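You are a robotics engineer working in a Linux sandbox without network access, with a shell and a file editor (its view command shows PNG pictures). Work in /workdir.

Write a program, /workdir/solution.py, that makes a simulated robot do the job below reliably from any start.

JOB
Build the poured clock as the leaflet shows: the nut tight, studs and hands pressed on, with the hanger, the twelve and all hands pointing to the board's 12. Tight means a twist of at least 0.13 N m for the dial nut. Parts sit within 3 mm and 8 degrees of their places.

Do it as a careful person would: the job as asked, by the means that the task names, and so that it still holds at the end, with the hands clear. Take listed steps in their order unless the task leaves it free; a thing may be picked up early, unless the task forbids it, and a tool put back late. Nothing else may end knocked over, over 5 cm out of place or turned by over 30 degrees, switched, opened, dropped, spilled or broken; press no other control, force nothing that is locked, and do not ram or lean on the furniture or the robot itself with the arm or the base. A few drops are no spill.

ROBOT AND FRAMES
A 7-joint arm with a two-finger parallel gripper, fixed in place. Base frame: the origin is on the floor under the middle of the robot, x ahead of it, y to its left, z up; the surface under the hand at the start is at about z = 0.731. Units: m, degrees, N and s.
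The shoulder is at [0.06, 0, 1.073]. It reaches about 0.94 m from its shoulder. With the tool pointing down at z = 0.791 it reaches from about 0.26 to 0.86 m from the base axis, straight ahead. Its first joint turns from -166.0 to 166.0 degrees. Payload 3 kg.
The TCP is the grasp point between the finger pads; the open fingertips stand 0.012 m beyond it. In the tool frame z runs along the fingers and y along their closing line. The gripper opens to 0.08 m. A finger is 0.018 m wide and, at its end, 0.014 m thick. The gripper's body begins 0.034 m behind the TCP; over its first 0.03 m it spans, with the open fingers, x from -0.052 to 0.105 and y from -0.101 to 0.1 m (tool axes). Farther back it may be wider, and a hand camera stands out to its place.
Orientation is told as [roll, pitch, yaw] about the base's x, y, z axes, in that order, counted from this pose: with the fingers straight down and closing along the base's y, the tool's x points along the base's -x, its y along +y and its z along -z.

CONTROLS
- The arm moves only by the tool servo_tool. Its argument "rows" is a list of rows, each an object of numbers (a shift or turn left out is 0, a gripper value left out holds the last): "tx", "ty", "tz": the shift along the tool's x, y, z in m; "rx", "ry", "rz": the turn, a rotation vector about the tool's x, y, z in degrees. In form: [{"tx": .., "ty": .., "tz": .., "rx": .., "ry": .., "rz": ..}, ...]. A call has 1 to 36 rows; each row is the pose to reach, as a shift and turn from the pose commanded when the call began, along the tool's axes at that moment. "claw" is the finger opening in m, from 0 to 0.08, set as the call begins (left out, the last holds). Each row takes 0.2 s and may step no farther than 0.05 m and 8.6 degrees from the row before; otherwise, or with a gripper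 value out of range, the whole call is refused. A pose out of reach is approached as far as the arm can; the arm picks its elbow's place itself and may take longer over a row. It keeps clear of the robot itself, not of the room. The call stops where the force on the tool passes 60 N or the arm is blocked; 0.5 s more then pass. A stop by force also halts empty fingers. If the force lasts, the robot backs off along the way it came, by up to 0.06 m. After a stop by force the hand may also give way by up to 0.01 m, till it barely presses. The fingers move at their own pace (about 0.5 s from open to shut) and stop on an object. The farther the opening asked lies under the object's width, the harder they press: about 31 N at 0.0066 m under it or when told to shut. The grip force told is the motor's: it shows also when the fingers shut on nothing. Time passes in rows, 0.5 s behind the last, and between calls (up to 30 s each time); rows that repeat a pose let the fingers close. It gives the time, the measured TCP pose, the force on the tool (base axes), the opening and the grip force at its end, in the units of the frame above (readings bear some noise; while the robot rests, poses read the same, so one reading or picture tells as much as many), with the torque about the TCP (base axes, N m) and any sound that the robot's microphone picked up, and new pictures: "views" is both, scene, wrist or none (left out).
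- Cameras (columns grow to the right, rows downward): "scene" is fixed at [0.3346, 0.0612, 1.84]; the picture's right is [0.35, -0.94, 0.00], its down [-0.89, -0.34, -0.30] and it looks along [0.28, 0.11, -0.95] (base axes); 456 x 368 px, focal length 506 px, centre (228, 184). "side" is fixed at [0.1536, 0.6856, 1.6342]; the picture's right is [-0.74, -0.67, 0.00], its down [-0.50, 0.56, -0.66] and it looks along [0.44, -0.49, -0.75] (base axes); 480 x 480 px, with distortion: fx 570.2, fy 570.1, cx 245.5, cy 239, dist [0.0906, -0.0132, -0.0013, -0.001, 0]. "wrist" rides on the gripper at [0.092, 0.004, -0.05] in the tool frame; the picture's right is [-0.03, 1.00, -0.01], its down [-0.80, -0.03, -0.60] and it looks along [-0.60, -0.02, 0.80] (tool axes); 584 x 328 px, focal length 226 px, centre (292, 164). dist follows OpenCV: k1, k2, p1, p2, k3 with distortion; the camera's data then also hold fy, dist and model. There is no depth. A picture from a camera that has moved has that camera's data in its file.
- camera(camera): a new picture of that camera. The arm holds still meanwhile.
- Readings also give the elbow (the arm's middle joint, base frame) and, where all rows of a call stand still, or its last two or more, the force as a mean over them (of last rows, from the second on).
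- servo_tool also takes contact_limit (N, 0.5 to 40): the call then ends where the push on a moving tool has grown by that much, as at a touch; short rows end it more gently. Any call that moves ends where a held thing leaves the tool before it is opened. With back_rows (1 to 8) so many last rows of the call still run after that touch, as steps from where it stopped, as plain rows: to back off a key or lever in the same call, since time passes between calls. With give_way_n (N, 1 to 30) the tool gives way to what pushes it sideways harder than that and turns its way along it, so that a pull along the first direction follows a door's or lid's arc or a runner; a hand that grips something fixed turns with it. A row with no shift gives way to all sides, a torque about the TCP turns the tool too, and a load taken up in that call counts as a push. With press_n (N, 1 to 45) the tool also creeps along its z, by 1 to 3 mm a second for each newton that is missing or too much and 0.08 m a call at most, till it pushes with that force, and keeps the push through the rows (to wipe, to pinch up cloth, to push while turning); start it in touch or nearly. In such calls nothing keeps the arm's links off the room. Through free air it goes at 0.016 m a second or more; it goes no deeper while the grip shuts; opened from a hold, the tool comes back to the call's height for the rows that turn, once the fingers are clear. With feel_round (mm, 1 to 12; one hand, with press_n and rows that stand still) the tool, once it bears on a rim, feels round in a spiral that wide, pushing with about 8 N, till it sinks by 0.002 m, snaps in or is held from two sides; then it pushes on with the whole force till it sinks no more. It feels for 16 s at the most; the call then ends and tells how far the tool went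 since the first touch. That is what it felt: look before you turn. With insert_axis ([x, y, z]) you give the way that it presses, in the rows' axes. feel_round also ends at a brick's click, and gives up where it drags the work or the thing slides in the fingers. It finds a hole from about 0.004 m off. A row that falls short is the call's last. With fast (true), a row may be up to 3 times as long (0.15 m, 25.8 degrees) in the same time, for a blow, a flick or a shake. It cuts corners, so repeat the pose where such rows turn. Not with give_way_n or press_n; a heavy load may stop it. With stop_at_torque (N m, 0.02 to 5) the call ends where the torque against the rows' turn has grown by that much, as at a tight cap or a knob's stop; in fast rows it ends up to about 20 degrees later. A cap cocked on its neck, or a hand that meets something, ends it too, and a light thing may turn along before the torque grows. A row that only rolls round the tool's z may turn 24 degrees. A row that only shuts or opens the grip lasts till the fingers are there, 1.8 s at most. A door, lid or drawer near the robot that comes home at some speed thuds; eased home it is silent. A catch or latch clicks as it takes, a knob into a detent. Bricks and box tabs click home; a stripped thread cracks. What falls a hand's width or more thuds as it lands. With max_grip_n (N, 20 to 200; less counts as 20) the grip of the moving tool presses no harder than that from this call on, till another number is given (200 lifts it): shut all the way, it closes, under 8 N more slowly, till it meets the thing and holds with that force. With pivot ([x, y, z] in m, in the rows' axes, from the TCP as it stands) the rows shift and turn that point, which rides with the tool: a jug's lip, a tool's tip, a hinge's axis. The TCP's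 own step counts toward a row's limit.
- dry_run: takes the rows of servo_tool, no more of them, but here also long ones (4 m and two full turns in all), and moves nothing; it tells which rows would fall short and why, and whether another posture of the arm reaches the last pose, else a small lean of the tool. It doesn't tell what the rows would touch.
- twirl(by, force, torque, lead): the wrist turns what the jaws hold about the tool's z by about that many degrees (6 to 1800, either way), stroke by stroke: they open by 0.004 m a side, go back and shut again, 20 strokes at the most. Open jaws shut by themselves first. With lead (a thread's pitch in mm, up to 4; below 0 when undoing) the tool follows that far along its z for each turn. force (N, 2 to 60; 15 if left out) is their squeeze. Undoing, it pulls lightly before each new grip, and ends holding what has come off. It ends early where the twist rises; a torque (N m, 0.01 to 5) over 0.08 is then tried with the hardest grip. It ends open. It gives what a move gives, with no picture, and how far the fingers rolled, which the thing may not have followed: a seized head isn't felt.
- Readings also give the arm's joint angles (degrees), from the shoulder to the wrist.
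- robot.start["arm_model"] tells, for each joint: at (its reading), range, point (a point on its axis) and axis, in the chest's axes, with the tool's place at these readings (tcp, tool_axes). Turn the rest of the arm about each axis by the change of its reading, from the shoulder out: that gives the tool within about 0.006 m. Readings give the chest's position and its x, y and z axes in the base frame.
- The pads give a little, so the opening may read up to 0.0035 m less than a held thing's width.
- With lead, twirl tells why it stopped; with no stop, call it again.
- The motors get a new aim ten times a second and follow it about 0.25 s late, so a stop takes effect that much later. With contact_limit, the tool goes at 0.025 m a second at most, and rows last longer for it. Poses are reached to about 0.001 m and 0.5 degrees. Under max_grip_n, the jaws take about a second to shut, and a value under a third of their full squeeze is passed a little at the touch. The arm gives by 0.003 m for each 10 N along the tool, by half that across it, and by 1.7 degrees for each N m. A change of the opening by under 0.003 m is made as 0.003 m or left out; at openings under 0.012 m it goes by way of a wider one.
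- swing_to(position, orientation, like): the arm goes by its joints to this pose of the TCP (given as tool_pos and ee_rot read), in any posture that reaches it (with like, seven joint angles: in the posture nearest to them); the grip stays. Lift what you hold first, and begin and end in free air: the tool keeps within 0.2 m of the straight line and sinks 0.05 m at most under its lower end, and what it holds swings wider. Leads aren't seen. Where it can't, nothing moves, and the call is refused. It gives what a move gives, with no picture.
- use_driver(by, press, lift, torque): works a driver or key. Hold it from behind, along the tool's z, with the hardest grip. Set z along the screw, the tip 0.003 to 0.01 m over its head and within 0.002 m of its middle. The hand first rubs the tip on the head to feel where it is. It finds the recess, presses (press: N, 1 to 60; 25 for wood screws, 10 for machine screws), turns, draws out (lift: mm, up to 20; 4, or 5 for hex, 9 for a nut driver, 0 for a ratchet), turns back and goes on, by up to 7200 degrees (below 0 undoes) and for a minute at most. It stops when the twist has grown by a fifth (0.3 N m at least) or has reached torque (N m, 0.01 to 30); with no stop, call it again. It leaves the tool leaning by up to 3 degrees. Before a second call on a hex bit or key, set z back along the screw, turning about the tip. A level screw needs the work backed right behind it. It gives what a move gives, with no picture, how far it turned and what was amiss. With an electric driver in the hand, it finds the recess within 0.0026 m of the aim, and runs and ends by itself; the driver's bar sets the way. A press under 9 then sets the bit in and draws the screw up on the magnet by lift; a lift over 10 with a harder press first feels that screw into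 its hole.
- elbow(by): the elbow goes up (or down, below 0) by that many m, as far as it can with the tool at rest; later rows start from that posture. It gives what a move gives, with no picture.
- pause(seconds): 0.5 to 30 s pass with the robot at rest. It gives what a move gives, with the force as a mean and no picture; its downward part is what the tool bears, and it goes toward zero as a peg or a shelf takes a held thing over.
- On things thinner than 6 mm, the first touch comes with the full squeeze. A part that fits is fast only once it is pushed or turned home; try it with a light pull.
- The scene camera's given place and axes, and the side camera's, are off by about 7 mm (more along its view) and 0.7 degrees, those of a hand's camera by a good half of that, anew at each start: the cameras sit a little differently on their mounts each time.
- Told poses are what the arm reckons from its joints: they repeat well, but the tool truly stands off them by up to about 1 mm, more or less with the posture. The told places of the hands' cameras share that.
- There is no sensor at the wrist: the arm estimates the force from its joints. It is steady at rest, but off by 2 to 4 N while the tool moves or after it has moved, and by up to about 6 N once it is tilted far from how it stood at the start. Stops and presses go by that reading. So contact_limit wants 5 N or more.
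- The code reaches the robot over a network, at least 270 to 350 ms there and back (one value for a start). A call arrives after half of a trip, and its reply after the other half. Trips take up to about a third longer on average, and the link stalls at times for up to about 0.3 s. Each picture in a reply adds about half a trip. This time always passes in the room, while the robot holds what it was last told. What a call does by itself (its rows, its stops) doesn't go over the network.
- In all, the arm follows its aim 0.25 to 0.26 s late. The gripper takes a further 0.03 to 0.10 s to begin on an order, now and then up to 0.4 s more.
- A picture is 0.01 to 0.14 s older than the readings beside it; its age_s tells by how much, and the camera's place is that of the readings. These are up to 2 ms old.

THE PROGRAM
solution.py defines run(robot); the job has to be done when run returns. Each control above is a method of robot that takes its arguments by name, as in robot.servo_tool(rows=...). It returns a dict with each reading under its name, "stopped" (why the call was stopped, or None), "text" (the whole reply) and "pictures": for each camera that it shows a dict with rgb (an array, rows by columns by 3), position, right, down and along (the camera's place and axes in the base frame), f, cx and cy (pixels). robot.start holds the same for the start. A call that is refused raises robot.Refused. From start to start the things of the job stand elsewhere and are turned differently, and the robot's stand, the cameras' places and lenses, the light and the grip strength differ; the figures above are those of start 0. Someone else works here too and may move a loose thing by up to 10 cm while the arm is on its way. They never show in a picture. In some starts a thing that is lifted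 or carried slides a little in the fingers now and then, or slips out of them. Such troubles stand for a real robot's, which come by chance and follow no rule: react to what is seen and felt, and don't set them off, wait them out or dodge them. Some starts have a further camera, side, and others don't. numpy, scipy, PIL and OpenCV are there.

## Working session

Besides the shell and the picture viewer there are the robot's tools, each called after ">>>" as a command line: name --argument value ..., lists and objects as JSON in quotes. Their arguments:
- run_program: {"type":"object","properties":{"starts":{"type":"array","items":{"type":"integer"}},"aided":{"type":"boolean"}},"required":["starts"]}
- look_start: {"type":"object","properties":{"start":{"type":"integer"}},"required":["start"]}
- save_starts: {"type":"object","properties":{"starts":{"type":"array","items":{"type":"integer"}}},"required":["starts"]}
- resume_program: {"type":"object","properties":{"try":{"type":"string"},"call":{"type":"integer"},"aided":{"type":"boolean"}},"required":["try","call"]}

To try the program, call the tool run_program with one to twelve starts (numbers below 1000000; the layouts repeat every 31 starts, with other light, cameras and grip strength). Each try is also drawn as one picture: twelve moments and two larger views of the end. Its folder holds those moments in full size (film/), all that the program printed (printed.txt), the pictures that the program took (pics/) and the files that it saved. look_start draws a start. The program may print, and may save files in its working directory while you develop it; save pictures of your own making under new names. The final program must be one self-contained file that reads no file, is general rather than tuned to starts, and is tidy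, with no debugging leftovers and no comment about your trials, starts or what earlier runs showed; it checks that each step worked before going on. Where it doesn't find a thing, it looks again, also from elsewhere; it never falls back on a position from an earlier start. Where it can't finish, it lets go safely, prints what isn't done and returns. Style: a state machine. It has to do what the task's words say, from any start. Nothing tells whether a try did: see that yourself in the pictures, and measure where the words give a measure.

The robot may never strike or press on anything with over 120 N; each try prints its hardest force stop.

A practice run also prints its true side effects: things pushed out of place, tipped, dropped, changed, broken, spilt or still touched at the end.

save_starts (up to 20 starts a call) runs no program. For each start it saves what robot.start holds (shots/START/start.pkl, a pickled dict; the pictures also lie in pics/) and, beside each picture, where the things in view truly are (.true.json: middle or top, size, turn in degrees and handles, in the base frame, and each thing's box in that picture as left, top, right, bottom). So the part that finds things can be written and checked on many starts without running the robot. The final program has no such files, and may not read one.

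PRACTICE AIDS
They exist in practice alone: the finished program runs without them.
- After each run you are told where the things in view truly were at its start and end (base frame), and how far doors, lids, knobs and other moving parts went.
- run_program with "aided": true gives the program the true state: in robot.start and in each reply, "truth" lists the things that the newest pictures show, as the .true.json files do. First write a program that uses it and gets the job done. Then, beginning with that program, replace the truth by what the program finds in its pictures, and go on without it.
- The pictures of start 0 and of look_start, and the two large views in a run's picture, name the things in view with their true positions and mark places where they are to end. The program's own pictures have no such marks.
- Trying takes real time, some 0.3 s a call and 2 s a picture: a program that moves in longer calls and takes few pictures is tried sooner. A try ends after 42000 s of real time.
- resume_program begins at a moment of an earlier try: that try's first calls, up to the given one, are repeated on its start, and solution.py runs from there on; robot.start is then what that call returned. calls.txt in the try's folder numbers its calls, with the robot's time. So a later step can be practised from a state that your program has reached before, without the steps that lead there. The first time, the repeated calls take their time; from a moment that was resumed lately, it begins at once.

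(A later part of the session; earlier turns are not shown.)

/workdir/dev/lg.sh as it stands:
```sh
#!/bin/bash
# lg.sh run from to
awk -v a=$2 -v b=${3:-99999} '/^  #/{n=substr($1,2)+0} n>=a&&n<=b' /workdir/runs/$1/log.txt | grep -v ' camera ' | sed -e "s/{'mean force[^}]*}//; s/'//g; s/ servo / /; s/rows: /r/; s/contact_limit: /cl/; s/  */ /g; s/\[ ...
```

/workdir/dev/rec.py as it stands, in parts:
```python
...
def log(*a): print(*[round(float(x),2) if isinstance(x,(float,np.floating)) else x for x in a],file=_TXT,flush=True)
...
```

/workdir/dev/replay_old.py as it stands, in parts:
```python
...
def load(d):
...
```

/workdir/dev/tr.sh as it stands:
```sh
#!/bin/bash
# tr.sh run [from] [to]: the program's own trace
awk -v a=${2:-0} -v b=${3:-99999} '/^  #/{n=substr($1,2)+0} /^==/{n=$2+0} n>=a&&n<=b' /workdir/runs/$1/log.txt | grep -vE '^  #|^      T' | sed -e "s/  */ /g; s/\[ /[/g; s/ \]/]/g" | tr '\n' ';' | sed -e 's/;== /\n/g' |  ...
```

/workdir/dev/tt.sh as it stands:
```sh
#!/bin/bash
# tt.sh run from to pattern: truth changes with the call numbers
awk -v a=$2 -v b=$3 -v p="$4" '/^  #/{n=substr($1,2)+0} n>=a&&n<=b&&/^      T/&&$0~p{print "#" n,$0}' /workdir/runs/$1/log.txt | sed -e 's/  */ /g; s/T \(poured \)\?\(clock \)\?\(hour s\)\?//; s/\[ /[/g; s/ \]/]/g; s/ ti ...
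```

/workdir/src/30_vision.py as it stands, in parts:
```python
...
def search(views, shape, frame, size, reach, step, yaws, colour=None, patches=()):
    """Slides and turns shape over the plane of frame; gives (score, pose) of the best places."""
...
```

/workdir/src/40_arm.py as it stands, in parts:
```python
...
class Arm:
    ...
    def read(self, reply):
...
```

View /workdir/runs/029_start11/film.png

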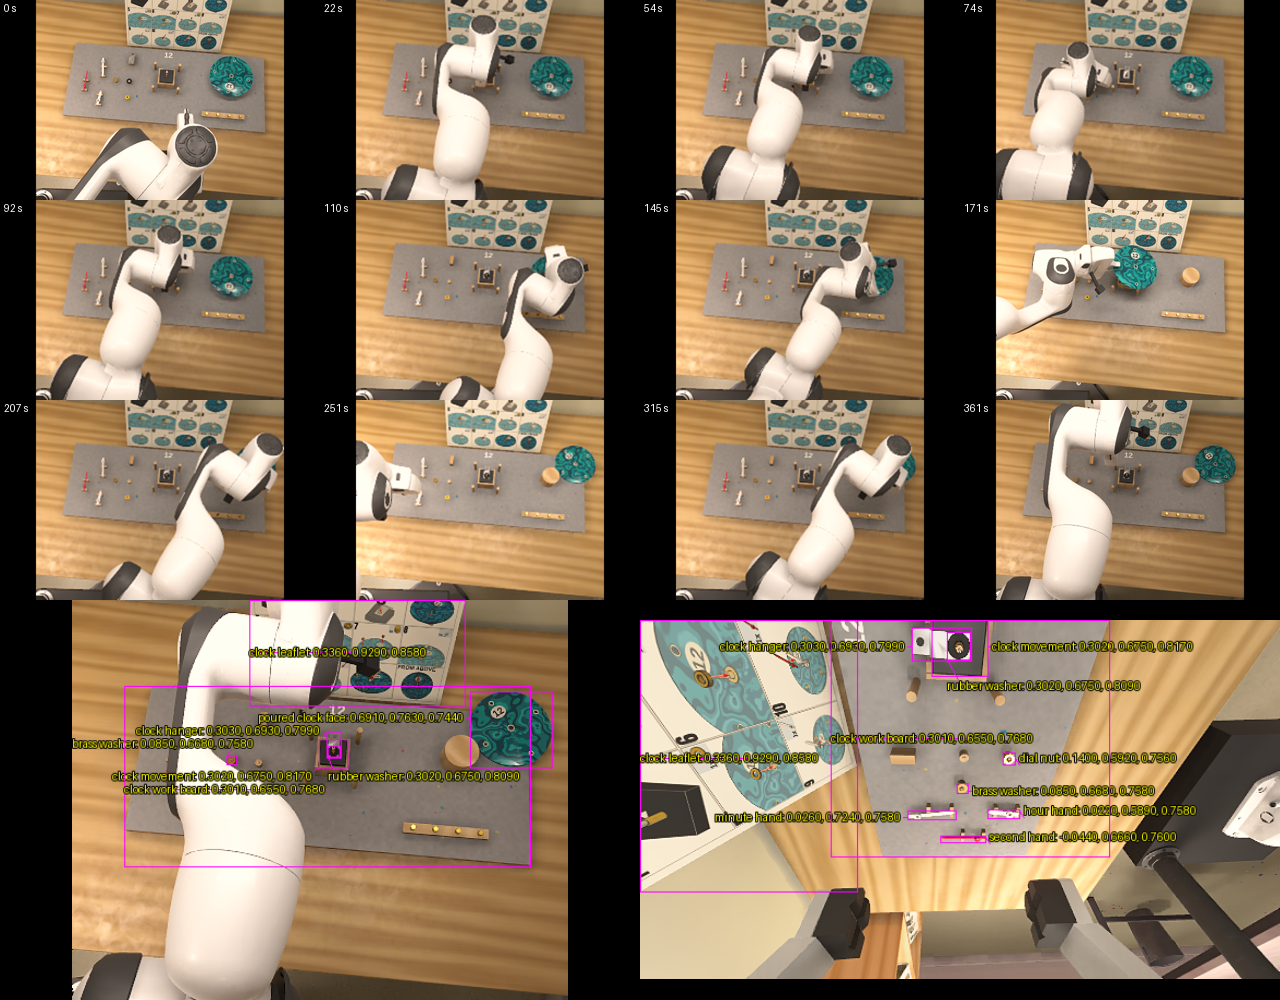

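```bash
cd /workdir && cat > /tmp/a.py <<'E'
import pickle,numpy as np
L,S,off=pickle.load(open('runs/029_start11/log.pkl','rb'))
for i in (0,60,63,71,74,76,77,80,81,83,84,85,86,87,88,89):
    n,k,o=L[i]
    print(i,o['joint angles'],o['elbow'],o['tool_pos'],o['ee_rot'],[ (a,b) for a,b in o.items() if 'reach' in a])
print(L[0][2]['arm_model'])
E
python3 /tmp/a.py; grep -l "out of reach" runs/02[789]*/log.txt; grep -h "out of reach" runs/02[789]*/log.txt | cut -c1-330
```

```text
0 [49.5, -19.1, 0.4, 134.8, 0.2, 64.3, 49.8] [0.043, -0.0191, 1.3988] [0.346, 0.3401, 1.0996] [0.0, 0.0, 0.0] []
60 [28.0, 69.1, 39.4, 62.9, -38.2, 33.5, -188.4] [0.316, 0.1949, 1.1259] [0.5669, 0.6772, 0.8535] [0.1, 28.0, -106.5] []
63 [54.0, 73.7, 7.2, 42.8, -38.0, 51.2, -107.3] [0.244, 0.2698, 1.083] [0.5626, 0.6829, 0.8169] [0.0, 28.3, -176.6] []
71 [54.2, 71.7, 4.8, 46.8, -34.8, 46.6, -112.3] [0.2451, 0.268, 1.094] [0.5643, 0.6832, 0.8167] [0.0, 28.1, -171.7] []
74 [54.7, 44.7, -2.7, 75.4, 2.1, 60.0, -4.7] [0.225, 0.2269, 1.24] [0.5095, 0.591, 0.9121] [-0.1, 0.0, 56.4] []
76 [99.7, 75.6, -59.6, 101.0, -8.0, -30.2, -19.1] [0.0771, 0.324, 1.1111] [0.501, 0.6275, 0.8551] [-63.9, -0.1, 129.5] []
77 [94.7, 80.5, -58.0, 91.7, -6.5, -27.5, -18.9] [0.1039, 0.323, 1.0821] [0.522, 0.6441, 0.8267] [-63.8, -0.1, 129.5] []
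80 [95.4, 66.4, -57.7, 97.8, -15.5, -25.2, -21.5] [0.0999, 0.3119, 1.159] [0.5218, 0.6445, 0.9164] [-63.8, -0.1, 129.4] []
81 [133.7, 58.4, -60.1, 102.6, -37.4, 38.8, 26.1] [-0.0892, 0.26, 1.203] [0.2588, 0.6672, 0.9278] [-70.2, 0.5, 97.2] [('out of reach, approached as far as the arm can', "row 14 (row 14: the arm would meet the robot's body; short by 0.009 m and 1.0 degrees)")]
83 [132.2, 56.2, -57.7, 102.0, -40.6, 41.0, 27.8] [-0.0808, 0.2589, 1.2119] [0.2556, 0.6672, 0.9284] [-70.1, 0.6, 96.8] []
84 [132.1, 56.6, -57.5, 101.9, -40.6, 40.9, 28.1] [-0.0811, 0.2611, 1.21] [0.2555, 0.6674, 0.9243] [-70.1, 0.6, 96.9] []
85 [131.5, 54.4, -54.3, 101.3, -43.6, 44.1, 30.2] [-0.079, 0.2581, 1.218] [0.2378, 0.6685, 0.9219] [-70.1, 0.6, 96.9] []
86 [131.0, 53.4, -52.8, 101.1, -45.0, 45.4, 31.2] [-0.0769, 0.2569, 1.2209] [0.232, 0.6681, 0.9207] [-70.1, 0.6, 96.8] []
87 [130.2, 55.4, -51.8, 100.4, -44.8, 44.9, 32.5] [-0.0769, 0.263, 1.2101] [0.2315, 0.6684, 0.9015] [-70.1, 0.6, 96.8] []
88 [90.3, 80.2, -70.0, 81.4, -38.3, -29.4, 13.5] [0.1361, 0.317, 1.099] [0.5498, 0.6574, 0.8843] [-62.2, -0.4, 132.6] []
89 [89.9, 82.7, -68.3, 81.4, -31.9, -29.4, 8.8] [0.1371, 0.3169, 1.0831] [0.5492, 0.657, 0.8588] [-62.4, -0.8, 132.7] []
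{'at': [49.55, -19.13, 0.35, 134.8, 0.15, 64.29, 49.82], 'range': [[-164.0, 164.0], [-99.0, 99.0], [-164.0, 164.0], [6.0, 174.0], [-164.0, 164.0], [-33.0, 179.0], [-209.0, 119.0]], 'point': [[0.06, 0.0, 0.0], [0.06, 0.0, 0.0], [-0.0072, -0.0788, 0.2986], [0.043, -0.0192, 0.3256], [0.2892, 0.2727, 0.2336], [0.2892, 0.2727, 0.2336], [0.346, 0.34, 0.1266]], 'axis': [[0.0, 0.0, 1.0], [-0.761, 0.6488, 0.0], [-0.2126, -0.2494, 0.9448], [-0.7647, 0.6444, -0.002], [0.5814, 0.6887, -0.4332], [-0.764, 0.6453, 0.0004], [0.0001, 0.0008, -1.0]], 'slides': [False, False, False, False, False, False, False], 'tcp': [0.346, 0.3401, 0.0266], 'tool_axes': [[-1.0, 0.0001, -0.0001], [0.0001, 1.0, 0.0008], [0.0001, 0.0008, -1.0]]}
runs/029_start11/log.txt
  #81 171s servo {'rows': 18} [-10.2  43.2 189.7] [-70.2   0.5  10.7] F [1.0, 0.0, -0.9] o 5.9 61.6  {'out of reach, approached as far as the arm can': "row 14 (row 14: the arm would meet the robot's body; short by 0.009 m and 1.0 degrees)"}
  #105 217s servo {'rows': 6, 'claw': 0.06} [ -59.2 -276.6  267.3] [1.6 0.7 3.2] F [1.1, -0.3, -1.2] o 60.1 0.0  {'out of reach, approached as far as the arm can': 'row 4 (row 4: the arm is stretched; short by 0.016 m and 0.0 degrees)'}
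  #107 221s servo {'rows': 8, 'claw': 0.06} [-125.4 -355.1  265.5] [1.5 0.6 3.2] F [-0.8, -1.3, 0.7] o 60.1 0.0  {'out of reach, approached as far as the arm can': 'row 4 (row 4: the arm is stretched; short by 0.02 m and 0.0 degrees)'}
  #109 226s servo {'rows': 5, 'claw': 0.06} [ -68.9 -293.6  265.3] [1.3 0.3 3.1] F [1.3, -0.9, 1.3] o 60.1 0.1  {'out of reach, approached as far as the arm can': 'row 4 (row 4: the arm is stretched; short by 0.041 m and 0.0 degrees)'}
```

```bash
cd /workdir && bash dev/lg.sh 029_start17 323 330 260; bash dev/tt.sh 029_start17 323 700 stud;  bash dev/lg.sh 029_start20 282 289 260; bash dev/tt.sh 029_start20 282 300 stud; grep -n "60 N\|force" runs/029_start17/log.txt | grep -v "changed by as much\|mean force" | cut -c1-300 | head
```

```text
 #323 629s {r1} [-135.2 -318.8 41.7] [0.1 7.9 104.8] F [-0.3, 0.2, 1.0] o 24.0 0.1 
 #324 631s {r5, cl8.0} [-135.1 -318.9 27.7] [0.1 7.9 104.8] F [-0.3, 0.7, 1.8] o 24.0 0.0 
 #325 632s {r1, claw: 0.0} [-135. -319.1 28.5] [0.1 8. 104.8] F [-1.0, -0.7, 3.8] o 9.7 56.8 stopped in row 1: the force on the tool passed its limit at 60 N (the readings are from after the stop); the commanded pose is now the measured one {stops so far: 1, t
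 T rubber [-0.4 -1.8 69.8] yaw -18 tilt 0 z [68.8 70.8]
 T poured face [0.2 -1. 73.9] yaw 0 tilt 0 z [70.8 77. ]
 T brass [-1.2 -1.2 78. ] yaw 178 tilt 0 z [77. 79.]
 T dial nut [-0.4 -1.8 82.1] yaw 142 tilt 0 z [79. 85.2]
 T hour stud [-71.2 -1.4 80.1] yaw -126 tilt 0 z [71.8 87.3]
 T hour hand [-106.5 281.6 18.4] yaw 160 tilt 0 z [15.3 21.5]
 T work board [-20.4 -1.3 28.7] yaw 0 tilt 0 z [-14.5 70.8]
 T movement [-0.4 -1.8 78. ] yaw 0 tilt 0 z [51.3 104.8]
 hold [-1. -0.2 15.7] -1.97 56.8
== 325 stud at 9 : carry
 #326 633s {r3} [-134.9 -318.5 53.1] [0.1 7.8 104.8] F [0.0, 0.0, 1.0] o 9.7 57.6 {stops so far: 1, the hardest at 60 N}
 T hour stud [-134.5 -321. 41. ] yaw -100 tilt 2 z [32.8 49.2]
 #327 637s {r19} [-45.2 -61.3 145.5] [0.5 5.2 35.5] F [-1.3, -0.1, 0.8] o 0.0 43.4 stopped in row 13: the held thing left the tool; the commanded pose is now the measured one {heard: thud, stops so far: 1, the hardest at 60 N, stopped in row 13: the held thing
 T hour stud [-65.2 -102.1 7.1] yaw -137 tilt 90 z [-1.2 15.3]
 TROUBLE carry a move was stopped in row 13: the held thing left the tool; the commanded pose is now the measured one
== 327 stud at 9 : recover
 #328 638s {r1, claw: 0.02} [-45. -61.1 145.5] [0.5 5.2 35.5] F [-0.9, -0.3, 1.0] o 20.0 0.0 {stops so far: 1, the hardest at 60 N}
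 #329 640s {r4} [-42.2 -59.8 181.4] [0.5 5.2 35.5] F [0.2, -0.4, -0.3] o 20.0 0.0 {stops so far: 1, the hardest at 60 N}
 #330 641s {r1} [-42.2 -59.7 185.8] [0.5 5.2 35.5] F [-1.2, 0.1, 1.6] o 20.0 0.1 {stops so far: 1, the hardest at 60 N}
== 330 stud at 9 : find
#325 tud [-71.2 -1.4 80.1] yaw -126;#326 tud [-134.5 -321. 41.] yaw -100 tilt 2;#327 tud [-65.2 -102.1 7.1] yaw -137 tilt 90;
 #282 575s {r1} [-135.3 -227.1 42.1] [0. 0. -0.] F [0.6, -0.9, -0.2] o 23.8 0.0 
 #283 577s {r5, cl8.0} [-135. -226.9 27.1] [0. 0. -0.] F [1.3, -0.1, 0.7] o 23.8 0.1 
 #284 578s {r1, claw: 0.0} [-135. -226.9 27.3] [0. 0. -0.] F [1.3, -0.3, 0.7] o 9.7 53.0 
 hold [0.3 0.2 14.4] -1.54 53.0
== 284 stud at 3 : carry
 #285 580s {r3} [-135.1 -227. 54. ] [0.1 0. -0. ] F [0.6, -0.2, -0.6] o 9.7 53.0 
 T hour stud [-135.7 -226.6 42.1] yaw 72 tilt 0 z [34.6 49.5]
 #286 582s {r8} [-3.8 -70.9 134.4] [0. 0. -0.] F [-0.7, -1.0, 0.0] o 0.0 41.0 stopped in row 8: the held thing left the tool; the commanded pose is now the measured one {heard: thud, stopped in row 8: the held thing left the tool; the commanded pose is now the
 T hour stud [-8.3 -91.5 9. ] yaw -26 tilt 180 z [0.4 16.5]
 TROUBLE carry a move was stopped in row 8: the held thing left the tool; the commanded pose is now the measured one
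== 286 stud at 3 : recover
 #287 584s {r1, claw: 0.02} [-3.7 -71. 134.3] [0. 0. -0.] F [-0.7, -0.7, -0.1] o 19.9 0.0 
 #288 585s {r4} [-4.2 -71.3 171.3] [0. 0. -0.] F [0.0, -0.8, 0.9] o 19.9 0.1 
 #289 586s {r1} [-4.4 -71.1 187.3] [0.1 0. -0. ] F [2.3, -1.9, 0.8] o 19.9 0.0 
== 289 stud at 3 : find
#285 tud [-135.7 -226.6 42.1] yaw 72;#286 tud [-8.3 -91.5 9.] yaw -26 tilt 180;
694:  #325 632s servo {'rows': 1, 'claw': 0.0} [-135.  -319.1   28.5] [  0.1   8.  104.8] F [-1.0, -0.7, 3.8] o 9.7 56.8 stopped in row 1: the force on the tool passed its limit at 60 N (the readings are from after the stop); the commanded pose is now the measured one {'stops so far': '1, the hardes
705:  #326 633s servo {'rows': 3} [-134.9 -318.5   53.1] [  0.1   7.8 104.8] F [0.0, 0.0, 1.0] o 9.7 57.6  {'stops so far': '1, the hardest at 60 N'}
707:  #327 637s servo {'rows': 19} [-45.2 -61.3 145.5] [ 0.5  5.2 35.5] F [-1.3, -0.1, 0.8] o 0.0 43.4 stopped in row 13: the held thing left the tool; the commanded pose is now the measured one {'heard': 'thud', 'stops so far': '1, the hardest at 60 N', 'stopped in row 13': 'the held thing left the
711:  #328 638s servo {'rows': 1, 'claw': 0.02} [-45.  -61.1 145.5] [ 0.5  5.2 35.5] F [-0.9, -0.3, 1.0] o 20.0 0.0  {'stops so far': '1, the hardest at 60 N'}
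712:  #329 640s servo {'rows': 4} [-42.2 -59.8 181.4] [ 0.5  5.2 35.5] F [0.2, -0.4, -0.3] o 20.0 0.0  {'stops so far': '1, the hardest at 60 N'}
713:  #330 641s servo {'rows': 1} [-42.2 -59.7 185.8] [ 0.5  5.2 35.5] F [-1.2, 0.1, 1.6] o 20.0 0.1  {'stops so far': '1, the hardest at 60 N'}
715:  #331 644s servo {'rows': 9, 'claw': 0.06} [-128.1 -280.2   69.4] [ 0.1 -0.1 -0.1] F [0.1, -0.2, 0.6] o 60.1 0.1  {'stops so far': '1, the hardest at 60 N'}
718:  #333 645s servo {'rows': 1, 'claw': 0.06} [-128.  -280.7   68.6] [ 0.  -0.1 -0. ] F [-0.5, 0.3, 0.4] o 60.1 0.1  {'stops so far': '1, the hardest at 60 N'}
721:  #335 647s servo {'rows': 3, 'claw': 0.06} [ -89.4 -180.8   68.8] [-0.1 -0.1 -0.1] F [-0.6, -0.5, 0.1] o 60.1 0.1  {'stops so far': '1, the hardest at 60 N'}
724:  #337 649s servo {'rows': 2, 'claw': 0.06} [ -89.  -227.4   69. ] [ 0.1 -0.1 -0. ] F [0.3, -0.1, 0.7] o 60.1 0.0  {'stops so far': '1, the hardest at 60 N'}
```

```bash
cd /workdir && bash dev/tr.sh 029_start22 355 530 600; bash dev/tt.sh 029_start22 355 530 "hour hand"
```

```text
== 355 stud at 9 : check; sight 0.85 [-0.2 0.8] -0.73 0.88 [-0.1 0.4]; check 1.08 0.94 [-0. 0. 0.2] -0.73
359 stud at 9 : next step
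359 hour hand : find; examine 1.04 0.93 [-92.8 279.4 14.2] 171.01
361 hour hand : grip; grasp 0 0.8 0 0 -9 -180; before grip 0.98 [-0. -0.1 0.3]; hold [0. -0.2 12.8] -0.99 58.8
369 hour hand : carry; in hand 0.32 2.32 -1.68; in hand 0.48 2.66 -20.71
376 hour hand : lower; lowered [-0.5 -0.3 3.] 2.97 [0.3 -1.6 1.9] ; felt [0.5 -2.7 3.1] stopped in row 2: it sank and bears again, or is held from two sides; the commanded pose is now the measured one; lowered [0.5 -2.7 3.1] 3.07 [-0.4 -1.3 1.4] ; felt [1.4 -2.6 3.] stopped in row 2: it sank and bears again, or is held from two sides; the commanded pose is now the measured one; lowered [1.4 -2.6 3.] 2.97 [-1.4 -0.6 1.5] ; felt [1. -4.6 3.2] stopped in row 2: it sank and bears again, or is held from two sides; the commanded pose is now the measured one; lowered [1. -4.7 3.2] 3.17 [-1.3 -0.7 1.6
384 hour hand : recover
390 hour hand : check; sight 0.85 [-2. -3.7] -0.65 0.79 [-2.1 -4.1]; check 0.16 0.43 [-2.4 -1.1 -0.8] 178.1
394 hour hand : find; examine 0.95 0.7 [-99.2 283.5 14.5] 154.7
396 hour hand : grip; grasp 0 0.8 0 0 -25 -180; before grip 0.59 [0. 0.1 -0.1]; hold [0.2 -0.1 13.5] -0.69 58.9
404 hour hand : carry; in hand 0.48 0.65 0.91; in hand 0.34 4.64 -0.43
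411 hour hand : lower; lowered [-0.6 -0.8 3.3] 3.31 [-1.7 -2.7 1.9] ; felt [-1.3 -0.7 2.9] stopped in row 2: it sank and bears again, or is held from two sides; the commanded pose is now the measured one; lowered [-1.3 -0.7 2.9] 2.91 [0.6 1.1 1.] ; felt [-0.3 -2.1 3.] stopped in row 2: it sank and bears again, or is held from two sides; the commanded pose is now the measured one; lowered [-0.3 -2.2 3.] 3.01 [-1.8 -3.5 2.8] ; felt [-0.9 -7.6 2.6] stopped in row 2: it sank and bears again, or is held from two sides; the commanded pose is now the measured one; lowered [-0.7 -7.6 2.6] 2.61 [-0.9 -
419 hour hand : recover
425 hour hand : check; sight 0.84 [-5.1 -7.2] -0.11 0.75 [-5.1 -7.3]; check 0.13 0.39 [-2.3 -1.7 -0.5] -179.57
429 hour hand : find; examine 1.02 0.66 [-96. 292. 14.4] 155.91; examine 1.0 0.58 [-95.9 291.9 14.1] 158.71; examine 0.85 0.47 [10.5 278.7 14.1] -2.47; examine 0.19 0.25 [-60.3 350.7 14.1] -46.0; examine 0.8 0.33 [24.6 281.4 -16.] 0.34; examine 0.95 0.59 [19.3 279.9 -0.] 0.19; examine 0.89 0.42 [10.7 278.4 14.1] -1.52; examine 0.96 0.39 [-89.8 290.9 0.] 154.74; examine 1.02 0.65 [-96. 292.1 14.1] 155.96; examine 0.67 0.28 [-90.3 292.9 -16.] 149.71; TROUBLE find it is nowhere to be seen
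473 hour hand : recover
476 hour hand : check; sight 0.82 [0.1 0.] -0.11 0.85 [0.1 -0.2]; check 0.18 0.36 [-2.3 -1.7 -0.7] -179.02
480 hour hand : find; examine 1.01 0.69 [-96. 292.1 14.4] 155.8
482 hour hand : grip; grasp 0 0.8 0 0 -24 -180; before grip 0.58 [-0. -0.2 0.2]; hold [-1. 0. 12.3] -0.69 59.8
490 hour hand : carry; in hand 0.39 3.2 -0.99; in hand 0.34 5.75 0.21
497 hour hand : lower; lowered [0.9 0.7 4.8] 4.78 [0.7 0.5 -1.1] ; felt [2.5 2.4 2.9] stopped in row 2: it sank and bears again, or is held from two sides; the commanded pose is now the measured one; lowered [2.6 2.4 2.8] 2.78 [-1. -0.9 2.6] ; felt [1.5 0.6 2.6] stopped in row 2: it sank and bears again, or is held from two sides; the commanded pose is now the measured one; lowered [1.3 1. 2.6] 2.58 [-2.4 -3.4 2.7] ; felt [3.6 1.7 2.5] stopped in row 2: it sank and bears again, or is held from two sides; the commanded pose is now the measured one; lowered [3.7 1.7 2.3] 2.28 [-3.7 -5.5 7.6] 
504 hour hand : press hand; p 0.0 [0. 0. 0.]; p -0.1 [-1. -0.4 2.2]; p -0.4 [-2.4 -1. 5.6]; p -0.4 [-0.3 -0.8 7.5]; p -0.4 [-1. -1.1 9.4]; p -0.5 [-2.6 -1.8 13.3]; p -0.5 [-3.3 -2.1 15.2]; p -0.6 [-1.5 -0.6 18.]; p -0.6 [-2.2 -0.8 19.9]; p -0.8 [-3.9 -1.5 23.8]; p -0.8 [-1.9 -1.4 24.8]; p -0.9 [-2.7 -1.7 26.8]; p -1.9 [-4.1 -2.3 29.5]
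517 hour hand : let go
519 hour hand : check; sight 0.84 [4. -0.3] -1.11 0.81 [4. -0.4]; check 0.92 0.9 [0.1 -0.1 0.8] -1.32
524 hour hand : next step
524 minute hand : find; examine 1.08 0.94 [17.3 277.6 14.1] -0.97
526 minute hand : grip; grasp 0 0.8 0 0 -1 0; before grip 0.99 [0.1 -0.1 0.2];

#370 hour hand [-107.4 283.2 41.6] yaw 171;#371 hour hand [-28.1 87.6 134.2] yaw -67;#372 hour hand [14.8 -2.8 124.1] yaw -17 tilt 6;#374 hour hand [14.8 -2.8 117.1] yaw -17 tilt 7;#375 hour hand [14.8 -2.8 115.1] yaw -17 tilt 7;#376 hour hand [13.9 -2.3 114.1] yaw -17 tilt 7;#377 hour hand [13.9 -2.3 92.9] yaw -17 tilt 7;#378 hour hand [13.8 -4.5 92.9] yaw -16 tilt 7;#380 hour hand [14.7 -5. 92.9] yaw -16 tilt 7;#382 hour hand [13.7 -6.8 92.9] yaw -15 tilt 7;#383 hour hand [13.7 -6.8 92.9] yaw -15 tilt 8;#384 hour hand [11.4 -6.6 92.9] yaw -15 tilt 8;#385 hour hand [-72.4 169.4 135.2] yaw -137 tilt 6;#386 hour hand [-106.3 287.1 42.6] yaw 155 tilt 7;#387 hour hand [-106.3 287.1 19.4] yaw 155 tilt 7;#388 hour hand [-110.8 287.4 12.4] yaw 154 tilt 19;#389 hour hand [-112.2 287.1 12.4] yaw 154 tilt 18;#404 hour hand [-114.4 287.2 12.4] yaw 155 tilt 17;#405 hour hand [-114.4 287.2 36.5] yaw 155 tilt 17;#406 hour hand [-40.1 96.9 129.2] yaw -81 tilt 17;#407 hour hand [12.6 -2.6 118.1] yaw 1 tilt 16;#408 hour hand [12.2 -1.3 118.1] yaw 2 tilt 16;#409 hour hand [12.6 -2.6 113.1] yaw 2 tilt 16;#410 hour hand [12.6 -2.6 110.] yaw 2 tilt 16;#411 hour hand [12.6 -2.6 108.] yaw 2 tilt 16;#412 hour hand [12.1 -3.5 89.9] yaw 1 tilt 9;#413 hour hand [11.2 -3. 89.9] yaw -0 tilt 6;#415 hour hand [11.6 -4.4 89.9] yaw -0 tilt 6;#417 hour hand [8.5 -9.6 89.9] yaw -0 tilt 5;#419 hour hand [7.1 -10. 90.9] yaw -0 tilt 5;#420 hour hand [-73.1 152.3 132.2] yaw -124 tilt 6;#421 hour hand [-114.4 287.2 39.5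] yaw 153 tilt 6;#422 hour hand [-115.3 287.7 16.4] yaw 153 tilt 6;#423 hour hand [-115.3 287.7 12.4] yaw 153 tilt 17;#490 hour hand [-115.3 287.7 13.4] yaw 154 tilt 17;#491 hour hand [-115.3 287.7 38.5] yaw 154 tilt 17;#492 hour hand [-43.9 94.4 130.2] yaw -83 tilt 17;#493 hour hand [6.6 -10.8 119.1] yaw -1 tilt 17;#494 hour hand [6.6 -10.8 118.1] yaw -1 tilt 17;#495 hour hand [6.6 -10.8 112.1] yaw -1 tilt 17;#496 hour hand [6.6 -10.8 110.] yaw -1 tilt 17;#497 hour hand [5.8 -10.3 109.] yaw -1 tilt 17;#498 hour hand [8. -10.5 90.9] yaw -2 tilt 11;#499 hour hand [9.9 -9.2 89.9] yaw -1 tilt 8;#501 hour hand [8. -10.5 89.9] yaw -1 tilt 7;#503 hour hand [10.2 -10.6 89.9] yaw -1 tilt 6;#505 hour hand [11.1 -11.1 89.9] yaw -1 tilt 6;#506 hour hand [11.1 -11.1 88.9] yaw -1 tilt 6;#510 hour hand [11.1 -11.1 88.9] yaw -1 tilt 5;#512 hour hand [11.1 -11.1 89.9] yaw -1 tilt 4;#514 hour hand [11.1 -11.1 89.9] yaw -1 tilt 3;#516 hour hand [11.1 -11.1 88.9] yaw -1 tilt 2;#517 hour hand [11.1 -11.1 88.9] yaw -1 tilt 1;#518 hour hand [11.1 -11.1 89.9] yaw -1;
```

```bash
cd /workdir && bash dev/tr.sh 029_start19 425 466 500; bash dev/tt.sh 029_start19 0 470 "work board";  bash dev/tt.sh 029_start24 0 570 "work board"; bash dev/lg.sh 029_start13 350 372 200
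```

```text
 hold [-0.4 0.5 10.] -1.17 64.8
429 second hand : carry; in hand 0.92 0.96 0.68
435 second hand : lower; lowered [0.1 0.4 1.7] 1.66 [2.1 0.7 -1.4] 
436 second hand : press hand; p 0.0 [0. 0. 0.]; p 0.0 [-0.2 -0.1 2.2]; p -0.1 [-1.7 -0.7 5.8]; p -0.1 [-2.5 -1. 7.5]; p -0.1 [-0.7 0.1 10.]; p -0.2 [-1.4 -0.2 11.8]; p -0.2 [-2.9 -0.7 15.2]; p -0.2 [-3.7 -1. 16.9]; p -0.2 [-1.9 0. 19.5]; p -0.3 [-1.5 -1.3 21.]; p -0.3 [-3.1 -1.9 24.4]; p -0.3 [-1.5 -0.9 24.9]; p -0.3 [-3.1 -1.5 28.5]; p -0.3 [-3.9 -1.8 30.2]; p -0.4 [-3. -1.6 32.7]; p -0.4 [-3.8 -1.9 34.4]; p -0.4 [-2.8 -1. 37.4]; p -0.4 [-3.6 -1.3 38.9]; p -0.4 [-2. -0.4 41.6]; p -0.4 [-2.6 -0.
459 second hand : let go
461 second hand : check; sight 0.78 [0.2 -0.2] 2.12 0.21 [0.1 -0.3]; check 0.91 0.59 [-0.6 -0. 1.3] 1.93
465 second hand : find;

#11 work board [-20.4 -0.8 27.9] yaw -0;#201 work board [-19.8 0.1 27.9] yaw -0;#204 work board [-20.4 -0.8 27.9] yaw -0;#407 work board [-17.9 2.7 27.9] yaw -0;#410 work board [-17.1 2.1 27.9] yaw -0;
#11 work board [-20.6 -0. 27.9] yaw -0;#202 work board [-20. 0.8 27.9] yaw -0;#363 work board [-19.2 0.1 27.9] yaw -0;#470 work board [-24.8 -1.9 27.9] yaw -0;
 #350 658s {r16, claw: 0.06} [-63. 280.4 69.3] [0. 0. -0.3] F [-1.3, -1.9, 2.9] o 59.4 0.1 
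 examine 1.01 0.8 [-96.5 278.7 14.1] -172.35
== 351 hour hand : grip
 grasp 0 0.8 0 0 8 -180
 #352 660s {r2} [-96.2 279.1 53.8] [-0.1 -0.2 7.2] F [0.6, 0.2, 2.3] o 59.4 0.1 
 before grip 0.98 [-0.2 -0.2 0.1]
 #354 662s {r1, claw: 0.0274} [-96.2 279.3 54. ] [0. -0.1 7.1] F [0.6, 0.1, 2.5] o 27.4 0.1 
 #355 663s {r2} [-95.8 279.1 41.4] [0. -0.1 7.1] F [-0.7, -1.2, 2.8] o 27.4 0.2 
 #356 664s {r1} [-96.6 278.6 38.9] [0. -0.1 7.1] F [-0.1, -1.1, 3.2] o 27.4 0.1 
 #357 665s {r1} [-96.5 277.5 37. ] [0. -0.1 7.1] F [-0.3, -1.1, 3.4] o 27.4 0.0 
 #358 667s {r4, cl8.0} [-96.8 278.3 26.6] [-0.1 -0.1 7.1] F [-0.5, -1.6, 2.5] o 27.4 0.0 
 #359 668s {r1, claw: 0.0} [-96.7 278.2 26.8] [0. -0.1 6.7] F [-0.8, -1.2, 3.2] o 24.1 59.0 
 TROUBLE grip the jaws did not close on it
== 359 hour hand : recover
 #360 670s {r1, claw: 0.0241} [-96.8 278.1 26.5] [0. -0.1 7.6] F [-0.2, -2.1, 2.8] o 24.8 17.4 
 #361 671s {r4} [-96.5 278. 46.6] [0. -0.1 7.6] F [0.2, -1.8, 0.4] o 21.8 0.1 stopped in row 3: the held thing left the tool; the commanded pose is now the measured one {stopped in row 3: the held thi
 #362 672s {r3} [-97.5 277.8 187.8] [0. -0.1 7.6] F [-1.6, -2.0, 0.6] o 24.8 0.1 
== 362 hour hand : find
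 #363 674s {r5, claw: 0.06} [-48.6 278.2 69.7] [0. 0. -0.1] F [-1.0, -1.7, 2.1] o 59.7 0.0 
 examine 1.11 0.88 [-97.1 278.5 14.3] -172.36
== 364 hour hand : grip
 grasp 0 0.8 0 0 8 -180
 #365 677s {r2} [-97.8 277.9 55.7] [0.1 -0.3 7.6] F [0.6, -0.2, 2.1] o 59.7 0.0 
 before grip 0.9 [-0.2 0. 0.3]
 #367 678s {r1, claw: 0.0274} [-97.7 277.7 55.2] [0. -0.1 7.5] F [0.8, -0.3, 2.3] o 27.7 0.0 
 #368 680s {r2} [-97.6 278.2 42.3] [0. -0.1 7.5] F [-0.2, -0.3, 2.9] o 27.7 0.0 
 #369 681s {r1} [-97.8 278.2 40. ] [0. -0.1 7.5] F [-0.6, -0.2, 3.2] o 27.7 0.0 
 #370 682s {r1} [-96.3 278.1 37.9] [0. -0.1 7.5] F [-0.5, -0.2, 3.5] o 27.7 0.0 
 #371 684s {r4, cl8.0} [-96.9 278.5 28.7] [0. -0.1 7.5] F [-1.0, -0.4, 4.5] o 27.7 0.0 
 #372 685s {r1, claw: 0.0} [-97. 278.7 28.7] [0. -0.1 7.5] F [-1.0, -0.4, 4.5] o 13.2 58.9 
 T hour hand [-110.7 277.3 18.7] yaw -171 tilt 0 z [15.4 21.9]
 hold [0.3 -0.5 13.1] -1.07 58.9
== 372 hour hand : carry
```

```bash
cd /workdir && cat > /tmp/b.py <<'E'
import glob,re,collections
R=collections.defaultdict(list);X=collections.defaultdict(list);Lw=collections.defaultdict(list);B=collections.defaultdict(list)
for f in sorted(glob.glob('runs/02[789]*/log.txt')):
    t=open(f).read()
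    for blk in t.split('\n== ')[1:]:
        head=blk.split('\n')[0];n,rest=head.split(' ',1);name=re.sub(r' at \d+','',rest.split(' :')[0])
        for m in re.finditer(r'\n  check (\S+) (\S+)',blk): R[name].append((float(m[1]),float(m[2])))
        for m in re.finditer(r'\n  before grip (\S+)',blk): B[name].append(float(m[1]))
        h=re.findall(r'\n  lowered \[.*?\] (\S+)',blk)
        if h and 'hand' in name: Lw[name].append('>'.join(x[:3] for x in h))
for k,v in R.items(): print(k,sorted(v,key=sum)[:9],sorted(B[k])[:5])
for k,v in Lw.items(): print(k,' '.join(v))
E
python3 /tmp/b.py; bash dev/lg.sh 029_start19 455 460 200; bash dev/tr.sh 029_start19 405 409 700 | sed 's/stopped in row 2: it sank[^;]*;[^;]*;//g'; bash dev/tt.sh 029_start19 395 425 "minute"; bash dev/tt.sh 029_start24 458 485 "hour hand"; bash dev/tt.sh 029_start8 368 395 "hour hand"
```

```text
hanger [(0.84, 0.8), (0.86, 0.81), (0.85, 0.84), (0.85, 0.85), (0.86, 0.87), (0.87, 0.87), (0.87, 0.88), (0.89, 0.86), (0.9, 0.85)] [0.68, 0.7, 0.72, 0.73, 0.74]
rubber washer [(0.19, 0.4), (0.36, 0.47), (0.31, 0.55), (0.42, 0.62), (0.48, 0.66), (0.63, 0.67), (0.58, 0.76), (0.65, 0.69), (0.54, 0.81)] [0.57, 0.63, 0.63, 0.65, 0.65]
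face [(-0.11, 0.21), (-0.12, 0.24), (-0.12, 0.26), (-0.12, 0.27), (-0.12, 0.27), (0.91, 0.95), (0.96, 0.92), (0.96, 0.97), (0.98, 0.97)] []
brass washer [(0.88, 0.8), (0.86, 0.85), (0.87, 0.85), (0.82, 0.9), (0.89, 0.84), (0.9, 0.83), (0.95, 0.79), (0.93, 0.82), (0.9, 0.85)] [0.63, 0.65, 0.65, 0.67, 0.67]
dial nut [(0.84, 0.71), (0.86, 0.71), (0.87, 0.75), (0.81, 0.81), (0.89, 0.74), (0.85, 0.78), (0.9, 0.76), (0.89, 0.78), (0.91, 0.76)] [0.67, 0.74, 0.76, 0.76, 0.77]
stud [(0.67, 0.76), (0.74, 0.77), (0.84, 0.75), (0.95, 0.65), (0.85, 0.75), (0.83, 0.79), (0.84, 0.82), (0.83, 0.84), (1.01, 0.66)] [0.62, 0.74, 0.76, 0.76, 0.79]
hour hand [(0.13, 0.39), (0.18, 0.36), (0.16, 0.43), (0.91, 0.81), (0.95, 0.83), (0.92, 0.86), (0.95, 0.85), (0.92, 0.88), (0.94, 0.87)] [0.58, 0.59, 0.81, 0.86, 0.89]
minute hand [(1.02, 0.86), (1.02, 0.87), (1.02, 0.87), (1.0, 0.89), (1.05, 0.84), (1.04, 0.86), (1.01, 0.89), (1.01, 0.89), (1.05, 0.88)] [0.87, 0.9, 0.93, 0.94, 0.95]
second hand [(0.92, 0.54), (0.91, 0.57), (0.9, 0.59), (0.91, 0.58), (0.91, 0.58), (0.89, 0.6), (0.91, 0.59), (1.05, 0.81), (1.04, 0.83)] [0.84, 0.96, 0.98, 0.98, 0.98]
hour hand 4.4>0.6 1.7 0.1 1.0 4.8>0.2 1.8 1.7 0.8 0.9 1.6 1.6 1.2 1.3 1.0 0.9 1.5 2.9>3.0>2.9>3.1 3.3>2.9>3.0>2.6 4.7>2.7>2.5>2.2 1.6 4.2>1.4 4.6>1.3
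minute hand 4.3>1.1 1.7 0.2 0.9 0.1 1.7 1.7 1.3 1.8 1.5 0.1 4.5>0.2 1.8 4.1>0.8 1.7 1.3 0.0 1.8 4.2>1.5
second hand 2.1 1.2 0.1 0.6 0.3 1.3 1.4 1.3 0.4 1.6 0.1 1.5 1.5 1.6 1.3 1.4 0.7 1.4 1.1
 #455 813s {r2} [3.6 2.4 111.9] [-0.2 -1.5 2.1] F [-0.5, 0.0, 41.8] o 9.2 64.6 
 p -0.4 [-2.6 -0.7 43.2]
 #456 814s {r2} [3.6 2.4 111.8] [-0.2 -1.5 2.1] F [-2.1, -0.5, 45.3] o 9.2 64.5 
 p -0.5 [-4.2 -1.2 46.7]
 #457 815s {r2} [3.5 2.4 111.8] [-0.2 -1.7 2.1] F [0.5, 0.8, 46.2] o 9.2 65.4 
 T rubber [3.5 1.8 69.3] yaw -22 tilt 0 z [68.2 70.3]
 p -0.5 [-1.6 0.1 47.6]
 #458 817s {r2} [3.5 2.4 111.8] [-0.2 -1.7 2.1] F [-1.0, 0.3, 49.7] o 9.2 64.4 
 p -0.5 [-3.1 -0.4 51.1]
 #459 818s {r5} [3.6 2.4 112.2] [0.1 0. 2. ] F [1.8, 0.8, 1.2] o 9.2 64.3 
 T hanger [22.6 1.3 59.7] yaw -0 tilt 0 z [51.2 68.2]
 T rubber [2.7 2.4 69.3] yaw -22 tilt 0 z [68.2 70.3]
 T brass [3.5 1.8 77.8] yaw 180 tilt 0 z [76.7 77.8]
 T hour hand [16.5 1.8 89.4] yaw 1 tilt 0 z [86.2 92.6]
 T minute hand [30.9 2. 95.8] yaw 1 tilt 0 z [92.6 99. ]
 T second hand [33. 3.1 106.4] yaw 2 tilt 0 z [102.1 111.7]
== 459 second hand : let go
 #460 820s {r1, claw: 0.019} [3.3 2.4 111.2] [0.1 0. 2. ] F [2.3, 1.5, -1.9] o 19.2 0.0 
 T second hand [33. 3.1 104.3] yaw 2 tilt 5 z [94.7 112.8]
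== 405 minute hand : lower; lowered [0.7 -0.3 4.2] 4.18 [1.5 -0.5 -1.5] ; felt [0.4 4. 0.9] None; lowered [0.4 4. 0.9] 0.88 [-6.4 -2.6 8.8] 
408 minute hand : press hand; p 0.0 [0. 0. 0.]; p 0.0 [0. -0.5 1.3];

#399 minute hand [37.9 278.7 17.3] yaw 1;#400 minute hand [37.9 278.7 43.8] yaw 1;#401 minute hand [27.3 0.6 124.4] yaw 1;#403 minute hand [27.3 0.6 118.1] yaw 1;#404 minute hand [26.7 -0.3 114.9] yaw 1;#405 minute hand [28.2 -0. 112.8] yaw 1;#406 minute hand [28.4 -1.5 101.1] yaw 1;#407 minute hand [30. 2.6 96.8] yaw -0;#408 minute hand [30.6 3.5 96.8] yaw 1;#410 minute hand [31.5 2.9 96.8] yaw 1;#412 minute hand [31.5 2.9 95.8] yaw 1;
#462 hour hand [-108.4 278.9 43.3] yaw 162;#463 hour hand [-26.6 81.9 133.7] yaw -69;#464 hour hand [15.2 -0.1 123.4] yaw -1;#466 hour hand [15.2 -0.1 117.3] yaw -0;#467 hour hand [14.4 0.5 115.2] yaw -0;#468 hour hand [14.4 0.5 113.2] yaw -0;#469 hour hand [15.2 -0.1 93.6] yaw -0 tilt 1;#470 hour hand [9.5 -2.1 90.5] yaw -0;#478 hour hand [9.5 -2.1 90.5] yaw -0 tilt 1;#480 hour hand [9.5 -2.1 89.5] yaw -0;
#372 hour hand [-108.3 277.1 17.] yaw -12;#373 hour hand [-109. 276.3 44.3] yaw -12;#374 hour hand [14.2 1.4 123.2] yaw -1;#376 hour hand [14.2 1.4 118.] yaw -1;#377 hour hand [14.2 1.4 114.8] yaw -1;#378 hour hand [14.2 1.4 112.7] yaw -1;#379 hour hand [14.2 1.4 93.8] yaw -1;#380 hour hand [12.9 -0.2 90.6] yaw -1 tilt 1;#382 hour hand [13.6 -0.9 90.6] yaw -1 tilt 1;#383 hour hand [14.3 -0.1 90.6] yaw -1 tilt 1;#388 hour hand [13.5 0.6 89.6] yaw -1 tilt 1;#389 hour hand [13.5 0.6 89.6] yaw -1;#390 hour hand [13.5 0.6 89.6] yaw -0;
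```

```bash
cd /workdir && bash dev/lg.sh 029_start19 419 430 200; cat > /tmp/b.py <<'E'
import glob,re,collections
R=collections.defaultdict(list)
for f in sorted(glob.glob('runs/02[789]*/log.txt')):
    t=open(f).read()
    for blk in t.split('\n== ')[1:]:
        head=blk.split('\n')[0];n,rest=head.split(' ',1);name=re.sub(r' at \d+','',rest.split(' :')[0])
        g=re.search(r'\n  grasp (\S+) (\S+) (\S+) (\S+)',blk);m=re.search(r'\n  hold \[(.*?)\]',blk)
        if m and g[3]=='0': R[name].append(round(float(m[1].split()[2])-12-float(g[2])*.96,1))
for k,v in R.items(): print(k,*sorted(v))
E
python3 /tmp/b.py
```

```text
 sight 0.8 [4. 2.3] 1.75 0.58 [3.6 2.4]
 check 1.0 0.89 [-0.2 -0.2 0. ] 0.98
== 419 minute hand : next step
== 419 second hand : find
 #420 769s {r16, claw: 0.06} [-4.7 350.8 67. ] [0.2 0.2 0.9] F [1.2, 0.4, -2.0] o 60.5 0.0 
 examine 1.07 1.0 [-59. 349.2 14.1] -0.41
== 421 second hand : grip
 grasp 0 0.8 0 0 0 0
 #422 772s {r2} [-59.6 348.9 50.8] [0.3 0. 0.4] F [0.6, 0.1, -3.2] o 60.5 0.0 
 before grip 0.96 [0. 0. 0.2]
 #424 773s {r1, claw: 0.023} [-59.4 349.2 50.5] [0.3 0.2 0.5] F [0.4, 0.4, -2.9] o 22.5 0.0 
 #425 774s {r1} [-59.3 349.5 40.3] [0.2 0.2 0.5] F [2.6, 1.8, -1.9] o 22.5 0.0 
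 #426 775s {r1} [-56.6 351.3 38.4] [0.3 0.2 0.5] F [2.2, 0.2, -1.4] o 22.5 0.1 
 #427 776s {r1} [-56. 350.9 35.8] [0.2 0.2 0.5] F [2.5, 1.1, -1.0] o 22.5 0.0 
 #428 778s {r4, cl8.0} [-55.2 350.9 24.7] [0.3 0.2 0.5] F [3.3, 1.1, -3.1] o 22.5 0.0 
 #429 780s {r1, claw: 0.0} [-55.3 351. 24.8] [0.3 0.2 0.5] F [3.3, 1.1, -3.1] o 9.2 64.8 
 hold [-0.4 0.5 10. ] -1.17 64.8
== 429 second hand : carry
 #430 781s {r3} [-55.6 351.1 50.9] [0.2 0.2 0.4] F [2.5, 0.9, -2.0] o 9.2 65.1 
 T second hand [-25.5 350.7 44.9] yaw -0 tilt 0 z [40.6 50.2]Traceback (most recent call last):
  File "/tmp/b.py", line 8, in <module>
    if m and g[3]=='0': R[name].append(round(float(m[1].split()[2])-12-float(g[2])*.96,1))
             ~^^^
TypeError: 'NoneType' object is not subscriptable
```

```bash
cd /workdir && sed -i "s/if m and g\[3\]/if m and g and g[3]/" /tmp/b.py && python3 /tmp/b.py; cat > /tmp/c.py <<'E'
import glob,re
for f in sorted(glob.glob('runs/02[789]*/log.txt')):
    t=open(f).read()
    for blk in t.split('\n== ')[1:]:
        head=blk.split('\n')[0]
        if '  felt' in blk and 'start22' not in f:
            print(f[5:16],head,re.sub(' +',' ',' | '.join(re.sub('stopped in row .: (.{22}).*',r'\1',l) for l in blk.split('\n') if re.match('  (felt|lowered)',l))))
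E
python3 /tmp/c.py
```

```text
rubber washer -0.5 -0.4 -0.4 -0.4 -0.3 -0.2 -0.2 -0.2 -0.1 -0.1 -0.1 0.0 0.0 0.0 0.0 0.2 0.2 0.3 0.4 0.8
brass washer -1.2 -0.8 -0.6 -0.5 -0.3 -0.3 -0.2 -0.1 -0.1 0.0 0.0 0.1 0.2 0.3 0.3 0.3 0.4 0.5 0.5
dial nut -0.3 -0.3 -0.2 -0.2 -0.1 0.0 0.0 0.1 0.2 0.2 0.2 0.3 0.3 0.3 0.3 0.5 0.7 0.7 0.8
stud -1.4 -1.2 -1.2 -1.2 -1.1 -1.1 -1.0 -1.0 -0.9 -0.9 -0.9 -0.8 -0.8 -0.8 -0.7 -0.7 -0.7 -0.7 -0.6 -0.6 -0.6 -0.5 -0.5 -0.5 -0.5 -0.4 -0.4 -0.4 -0.4 -0.4 -0.3 -0.3 -0.3 -0.3 -0.2 -0.2 -0.2 -0.1 0.0 0.0 0.0 0.0 0.0 0.1 0.1 0.1 0.1 0.2 0.2 0.2 0.3 0.3 0.3 0.4 0.4 0.4 0.4 0.4 0.5 0.6 0.7 0.7 0.8 0.8 0.9 1.1 1.2 1.5
hour hand -1.0 -0.9 -0.5 -0.4 -0.3 -0.2 -0.2 -0.2 -0.1 -0.1 -0.1 0.0 0.1 0.1 0.1 0.3 0.5 0.6 0.7
minute hand -0.8 -0.7 -0.6 -0.6 -0.3 -0.3 -0.3 -0.2 -0.1 0.1 0.3 0.5 0.6 1.0 1.3
second hand -2.8 -1.2 -0.9 -0.3 -0.1 -0.1 -0.1 0.0 0.2 0.3 0.3 0.3 0.4 0.5 0.6 2.2
hanger -0.2 0.3 0.3 0.4
027_start1/ 27 hanger : lower  lowered [-0. 0. 16.4] 15.31 [0.2 1. 3.1] | felt [ 0.9 -0.4 1. ] it sank and bears agai | lowered [ 0.9 -0.5 1. ] -0.09 [0. 1.7 1.7] 
027_start2/ 390 hour hand : lower  lowered [0.3 0.4 4.5] 4.49 [-1.4 0.5 -0.5] | felt [-0. 0.4 0.7] it sank and bears agai | lowered [-0. 0.4 0.7] 0.69 [-1.4 0.6 2.5] snap
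027_start2/ 417 minute hand : lower  lowered [0.7 0.4 4.4] 4.36 [-0.6 0.5 0.9] | felt [-2.4 -0.3 1.3] it sank and bears agai | lowered [-2.4 -0.3 1.2] 1.16 [-4.5 3.5 4.7] 
028_start0/ 26 hanger : lower  lowered [ 0.7 -0. 14.9] 11.77 [ 0.6 -0.3 0.3] | felt [-0.8 -1.6 2.8] it sank and bears agai | lowered [-0.8 -1.6 2.8] -0.33 [1.1 0. 0.6] 
028_start0/ 322 stud at 12 : lower  lowered [0.1 0.4 6. ] 5.99 [-0.3 -0.8 0.8] | felt [-1.4 -0.1 2.6] it sank and bears agai | lowered [-1.3 -0.2 2.7] 2.69 [-0.5 -1.6 1.8] | felt [-1.8 0.9 2.4] it sank and bears agai | lowered [-1.5 0.9 1.8] 1.79 [-1.6 -3. 4.4] 
028_start1/ 26 hanger : lower  lowered [-0.1 0.2 15.4] 12.16 [0.4 1.3 2.4] | felt [-0.2 -0.4 2.8] it sank and bears agai | lowered [-0.2 -0.3 2.8] -0.44 [-0.3 1.5 2.3] 
028_start1/ 381 hour hand : lower  lowered [ 0.1 -0.4 4.8] 4.83 [-1.4 2.2 1.2] | felt [-0.5 -0.4 0.2] it sank and bears agai | lowered [-0.5 -0.4 0.2] 0.23 [-0.8 2.4 4.1] snap
028_start26 28 hanger : lower  lowered [ 1. 0.2 36.5] 33.95 [-1.1 1.8 2.6] | felt [3.7 3.1 2.7] it sank and bears agai | lowered [3.7 3.2 2.6] 0.05 [-1.1 1.1 3. ] 
029_start14 444 minute hand : lower  lowered [0.8 0.5 4.5] 4.54 [-1. -0.5 2.5] | felt [-0.6 -0.2 0.2] it sank and bears agai | lowered [-0.6 -0.2 0.2] 0.24 [-1.3 0.6 3.4] snap
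029_start19 405 minute hand : lower  lowered [ 0.7 -0.3 4.2] 4.18 [ 1.5 -0.5 -1.5] | felt [0.4 4. 0.9] None | lowered [0.4 4. 0.9] 0.88 [-6.4 -2.6 8.8] 
029_start21 411 stud at 9 : lower  lowered [0.5 0.1 2.5] 2.54 [1.1 0.9 0.7] | felt [-1.7 1.1 0.8] None | lowered [-1.7 1.5 0.3] 0.34 [ 1.2 -4.9 7.1] 
029_start24 468 hour hand : lower  lowered [0.1 0.3 4.2] 4.21 [-3.1 1. -0.6] | felt [-2.7 -5.3 1.4] it sank and bears agai | lowered [-2.7 -5.3 1.4] 1.41 [-2.3 1.7 1.1] 
029_start8/ 378 hour hand : lower  lowered [0.2 0.4 4.6] 4.61 [0.3 0.2 1.2] | felt [ 0. -1.7 1.4] it sank and bears agai | lowered [ 0.1 -1.6 1.3] 1.31 [-0.8 0. 3.7] 
029_start8/ 442 minute hand : lower  lowered [0.6 0.3 4.2] 4.25 [0.5 0.8 2.1] | felt [-0.9 -0.8 1.5] it sank and bears agai | lowered [-0.7 -0.7 1.5] 1.55 [-0.5 1.1 4.6] 
```

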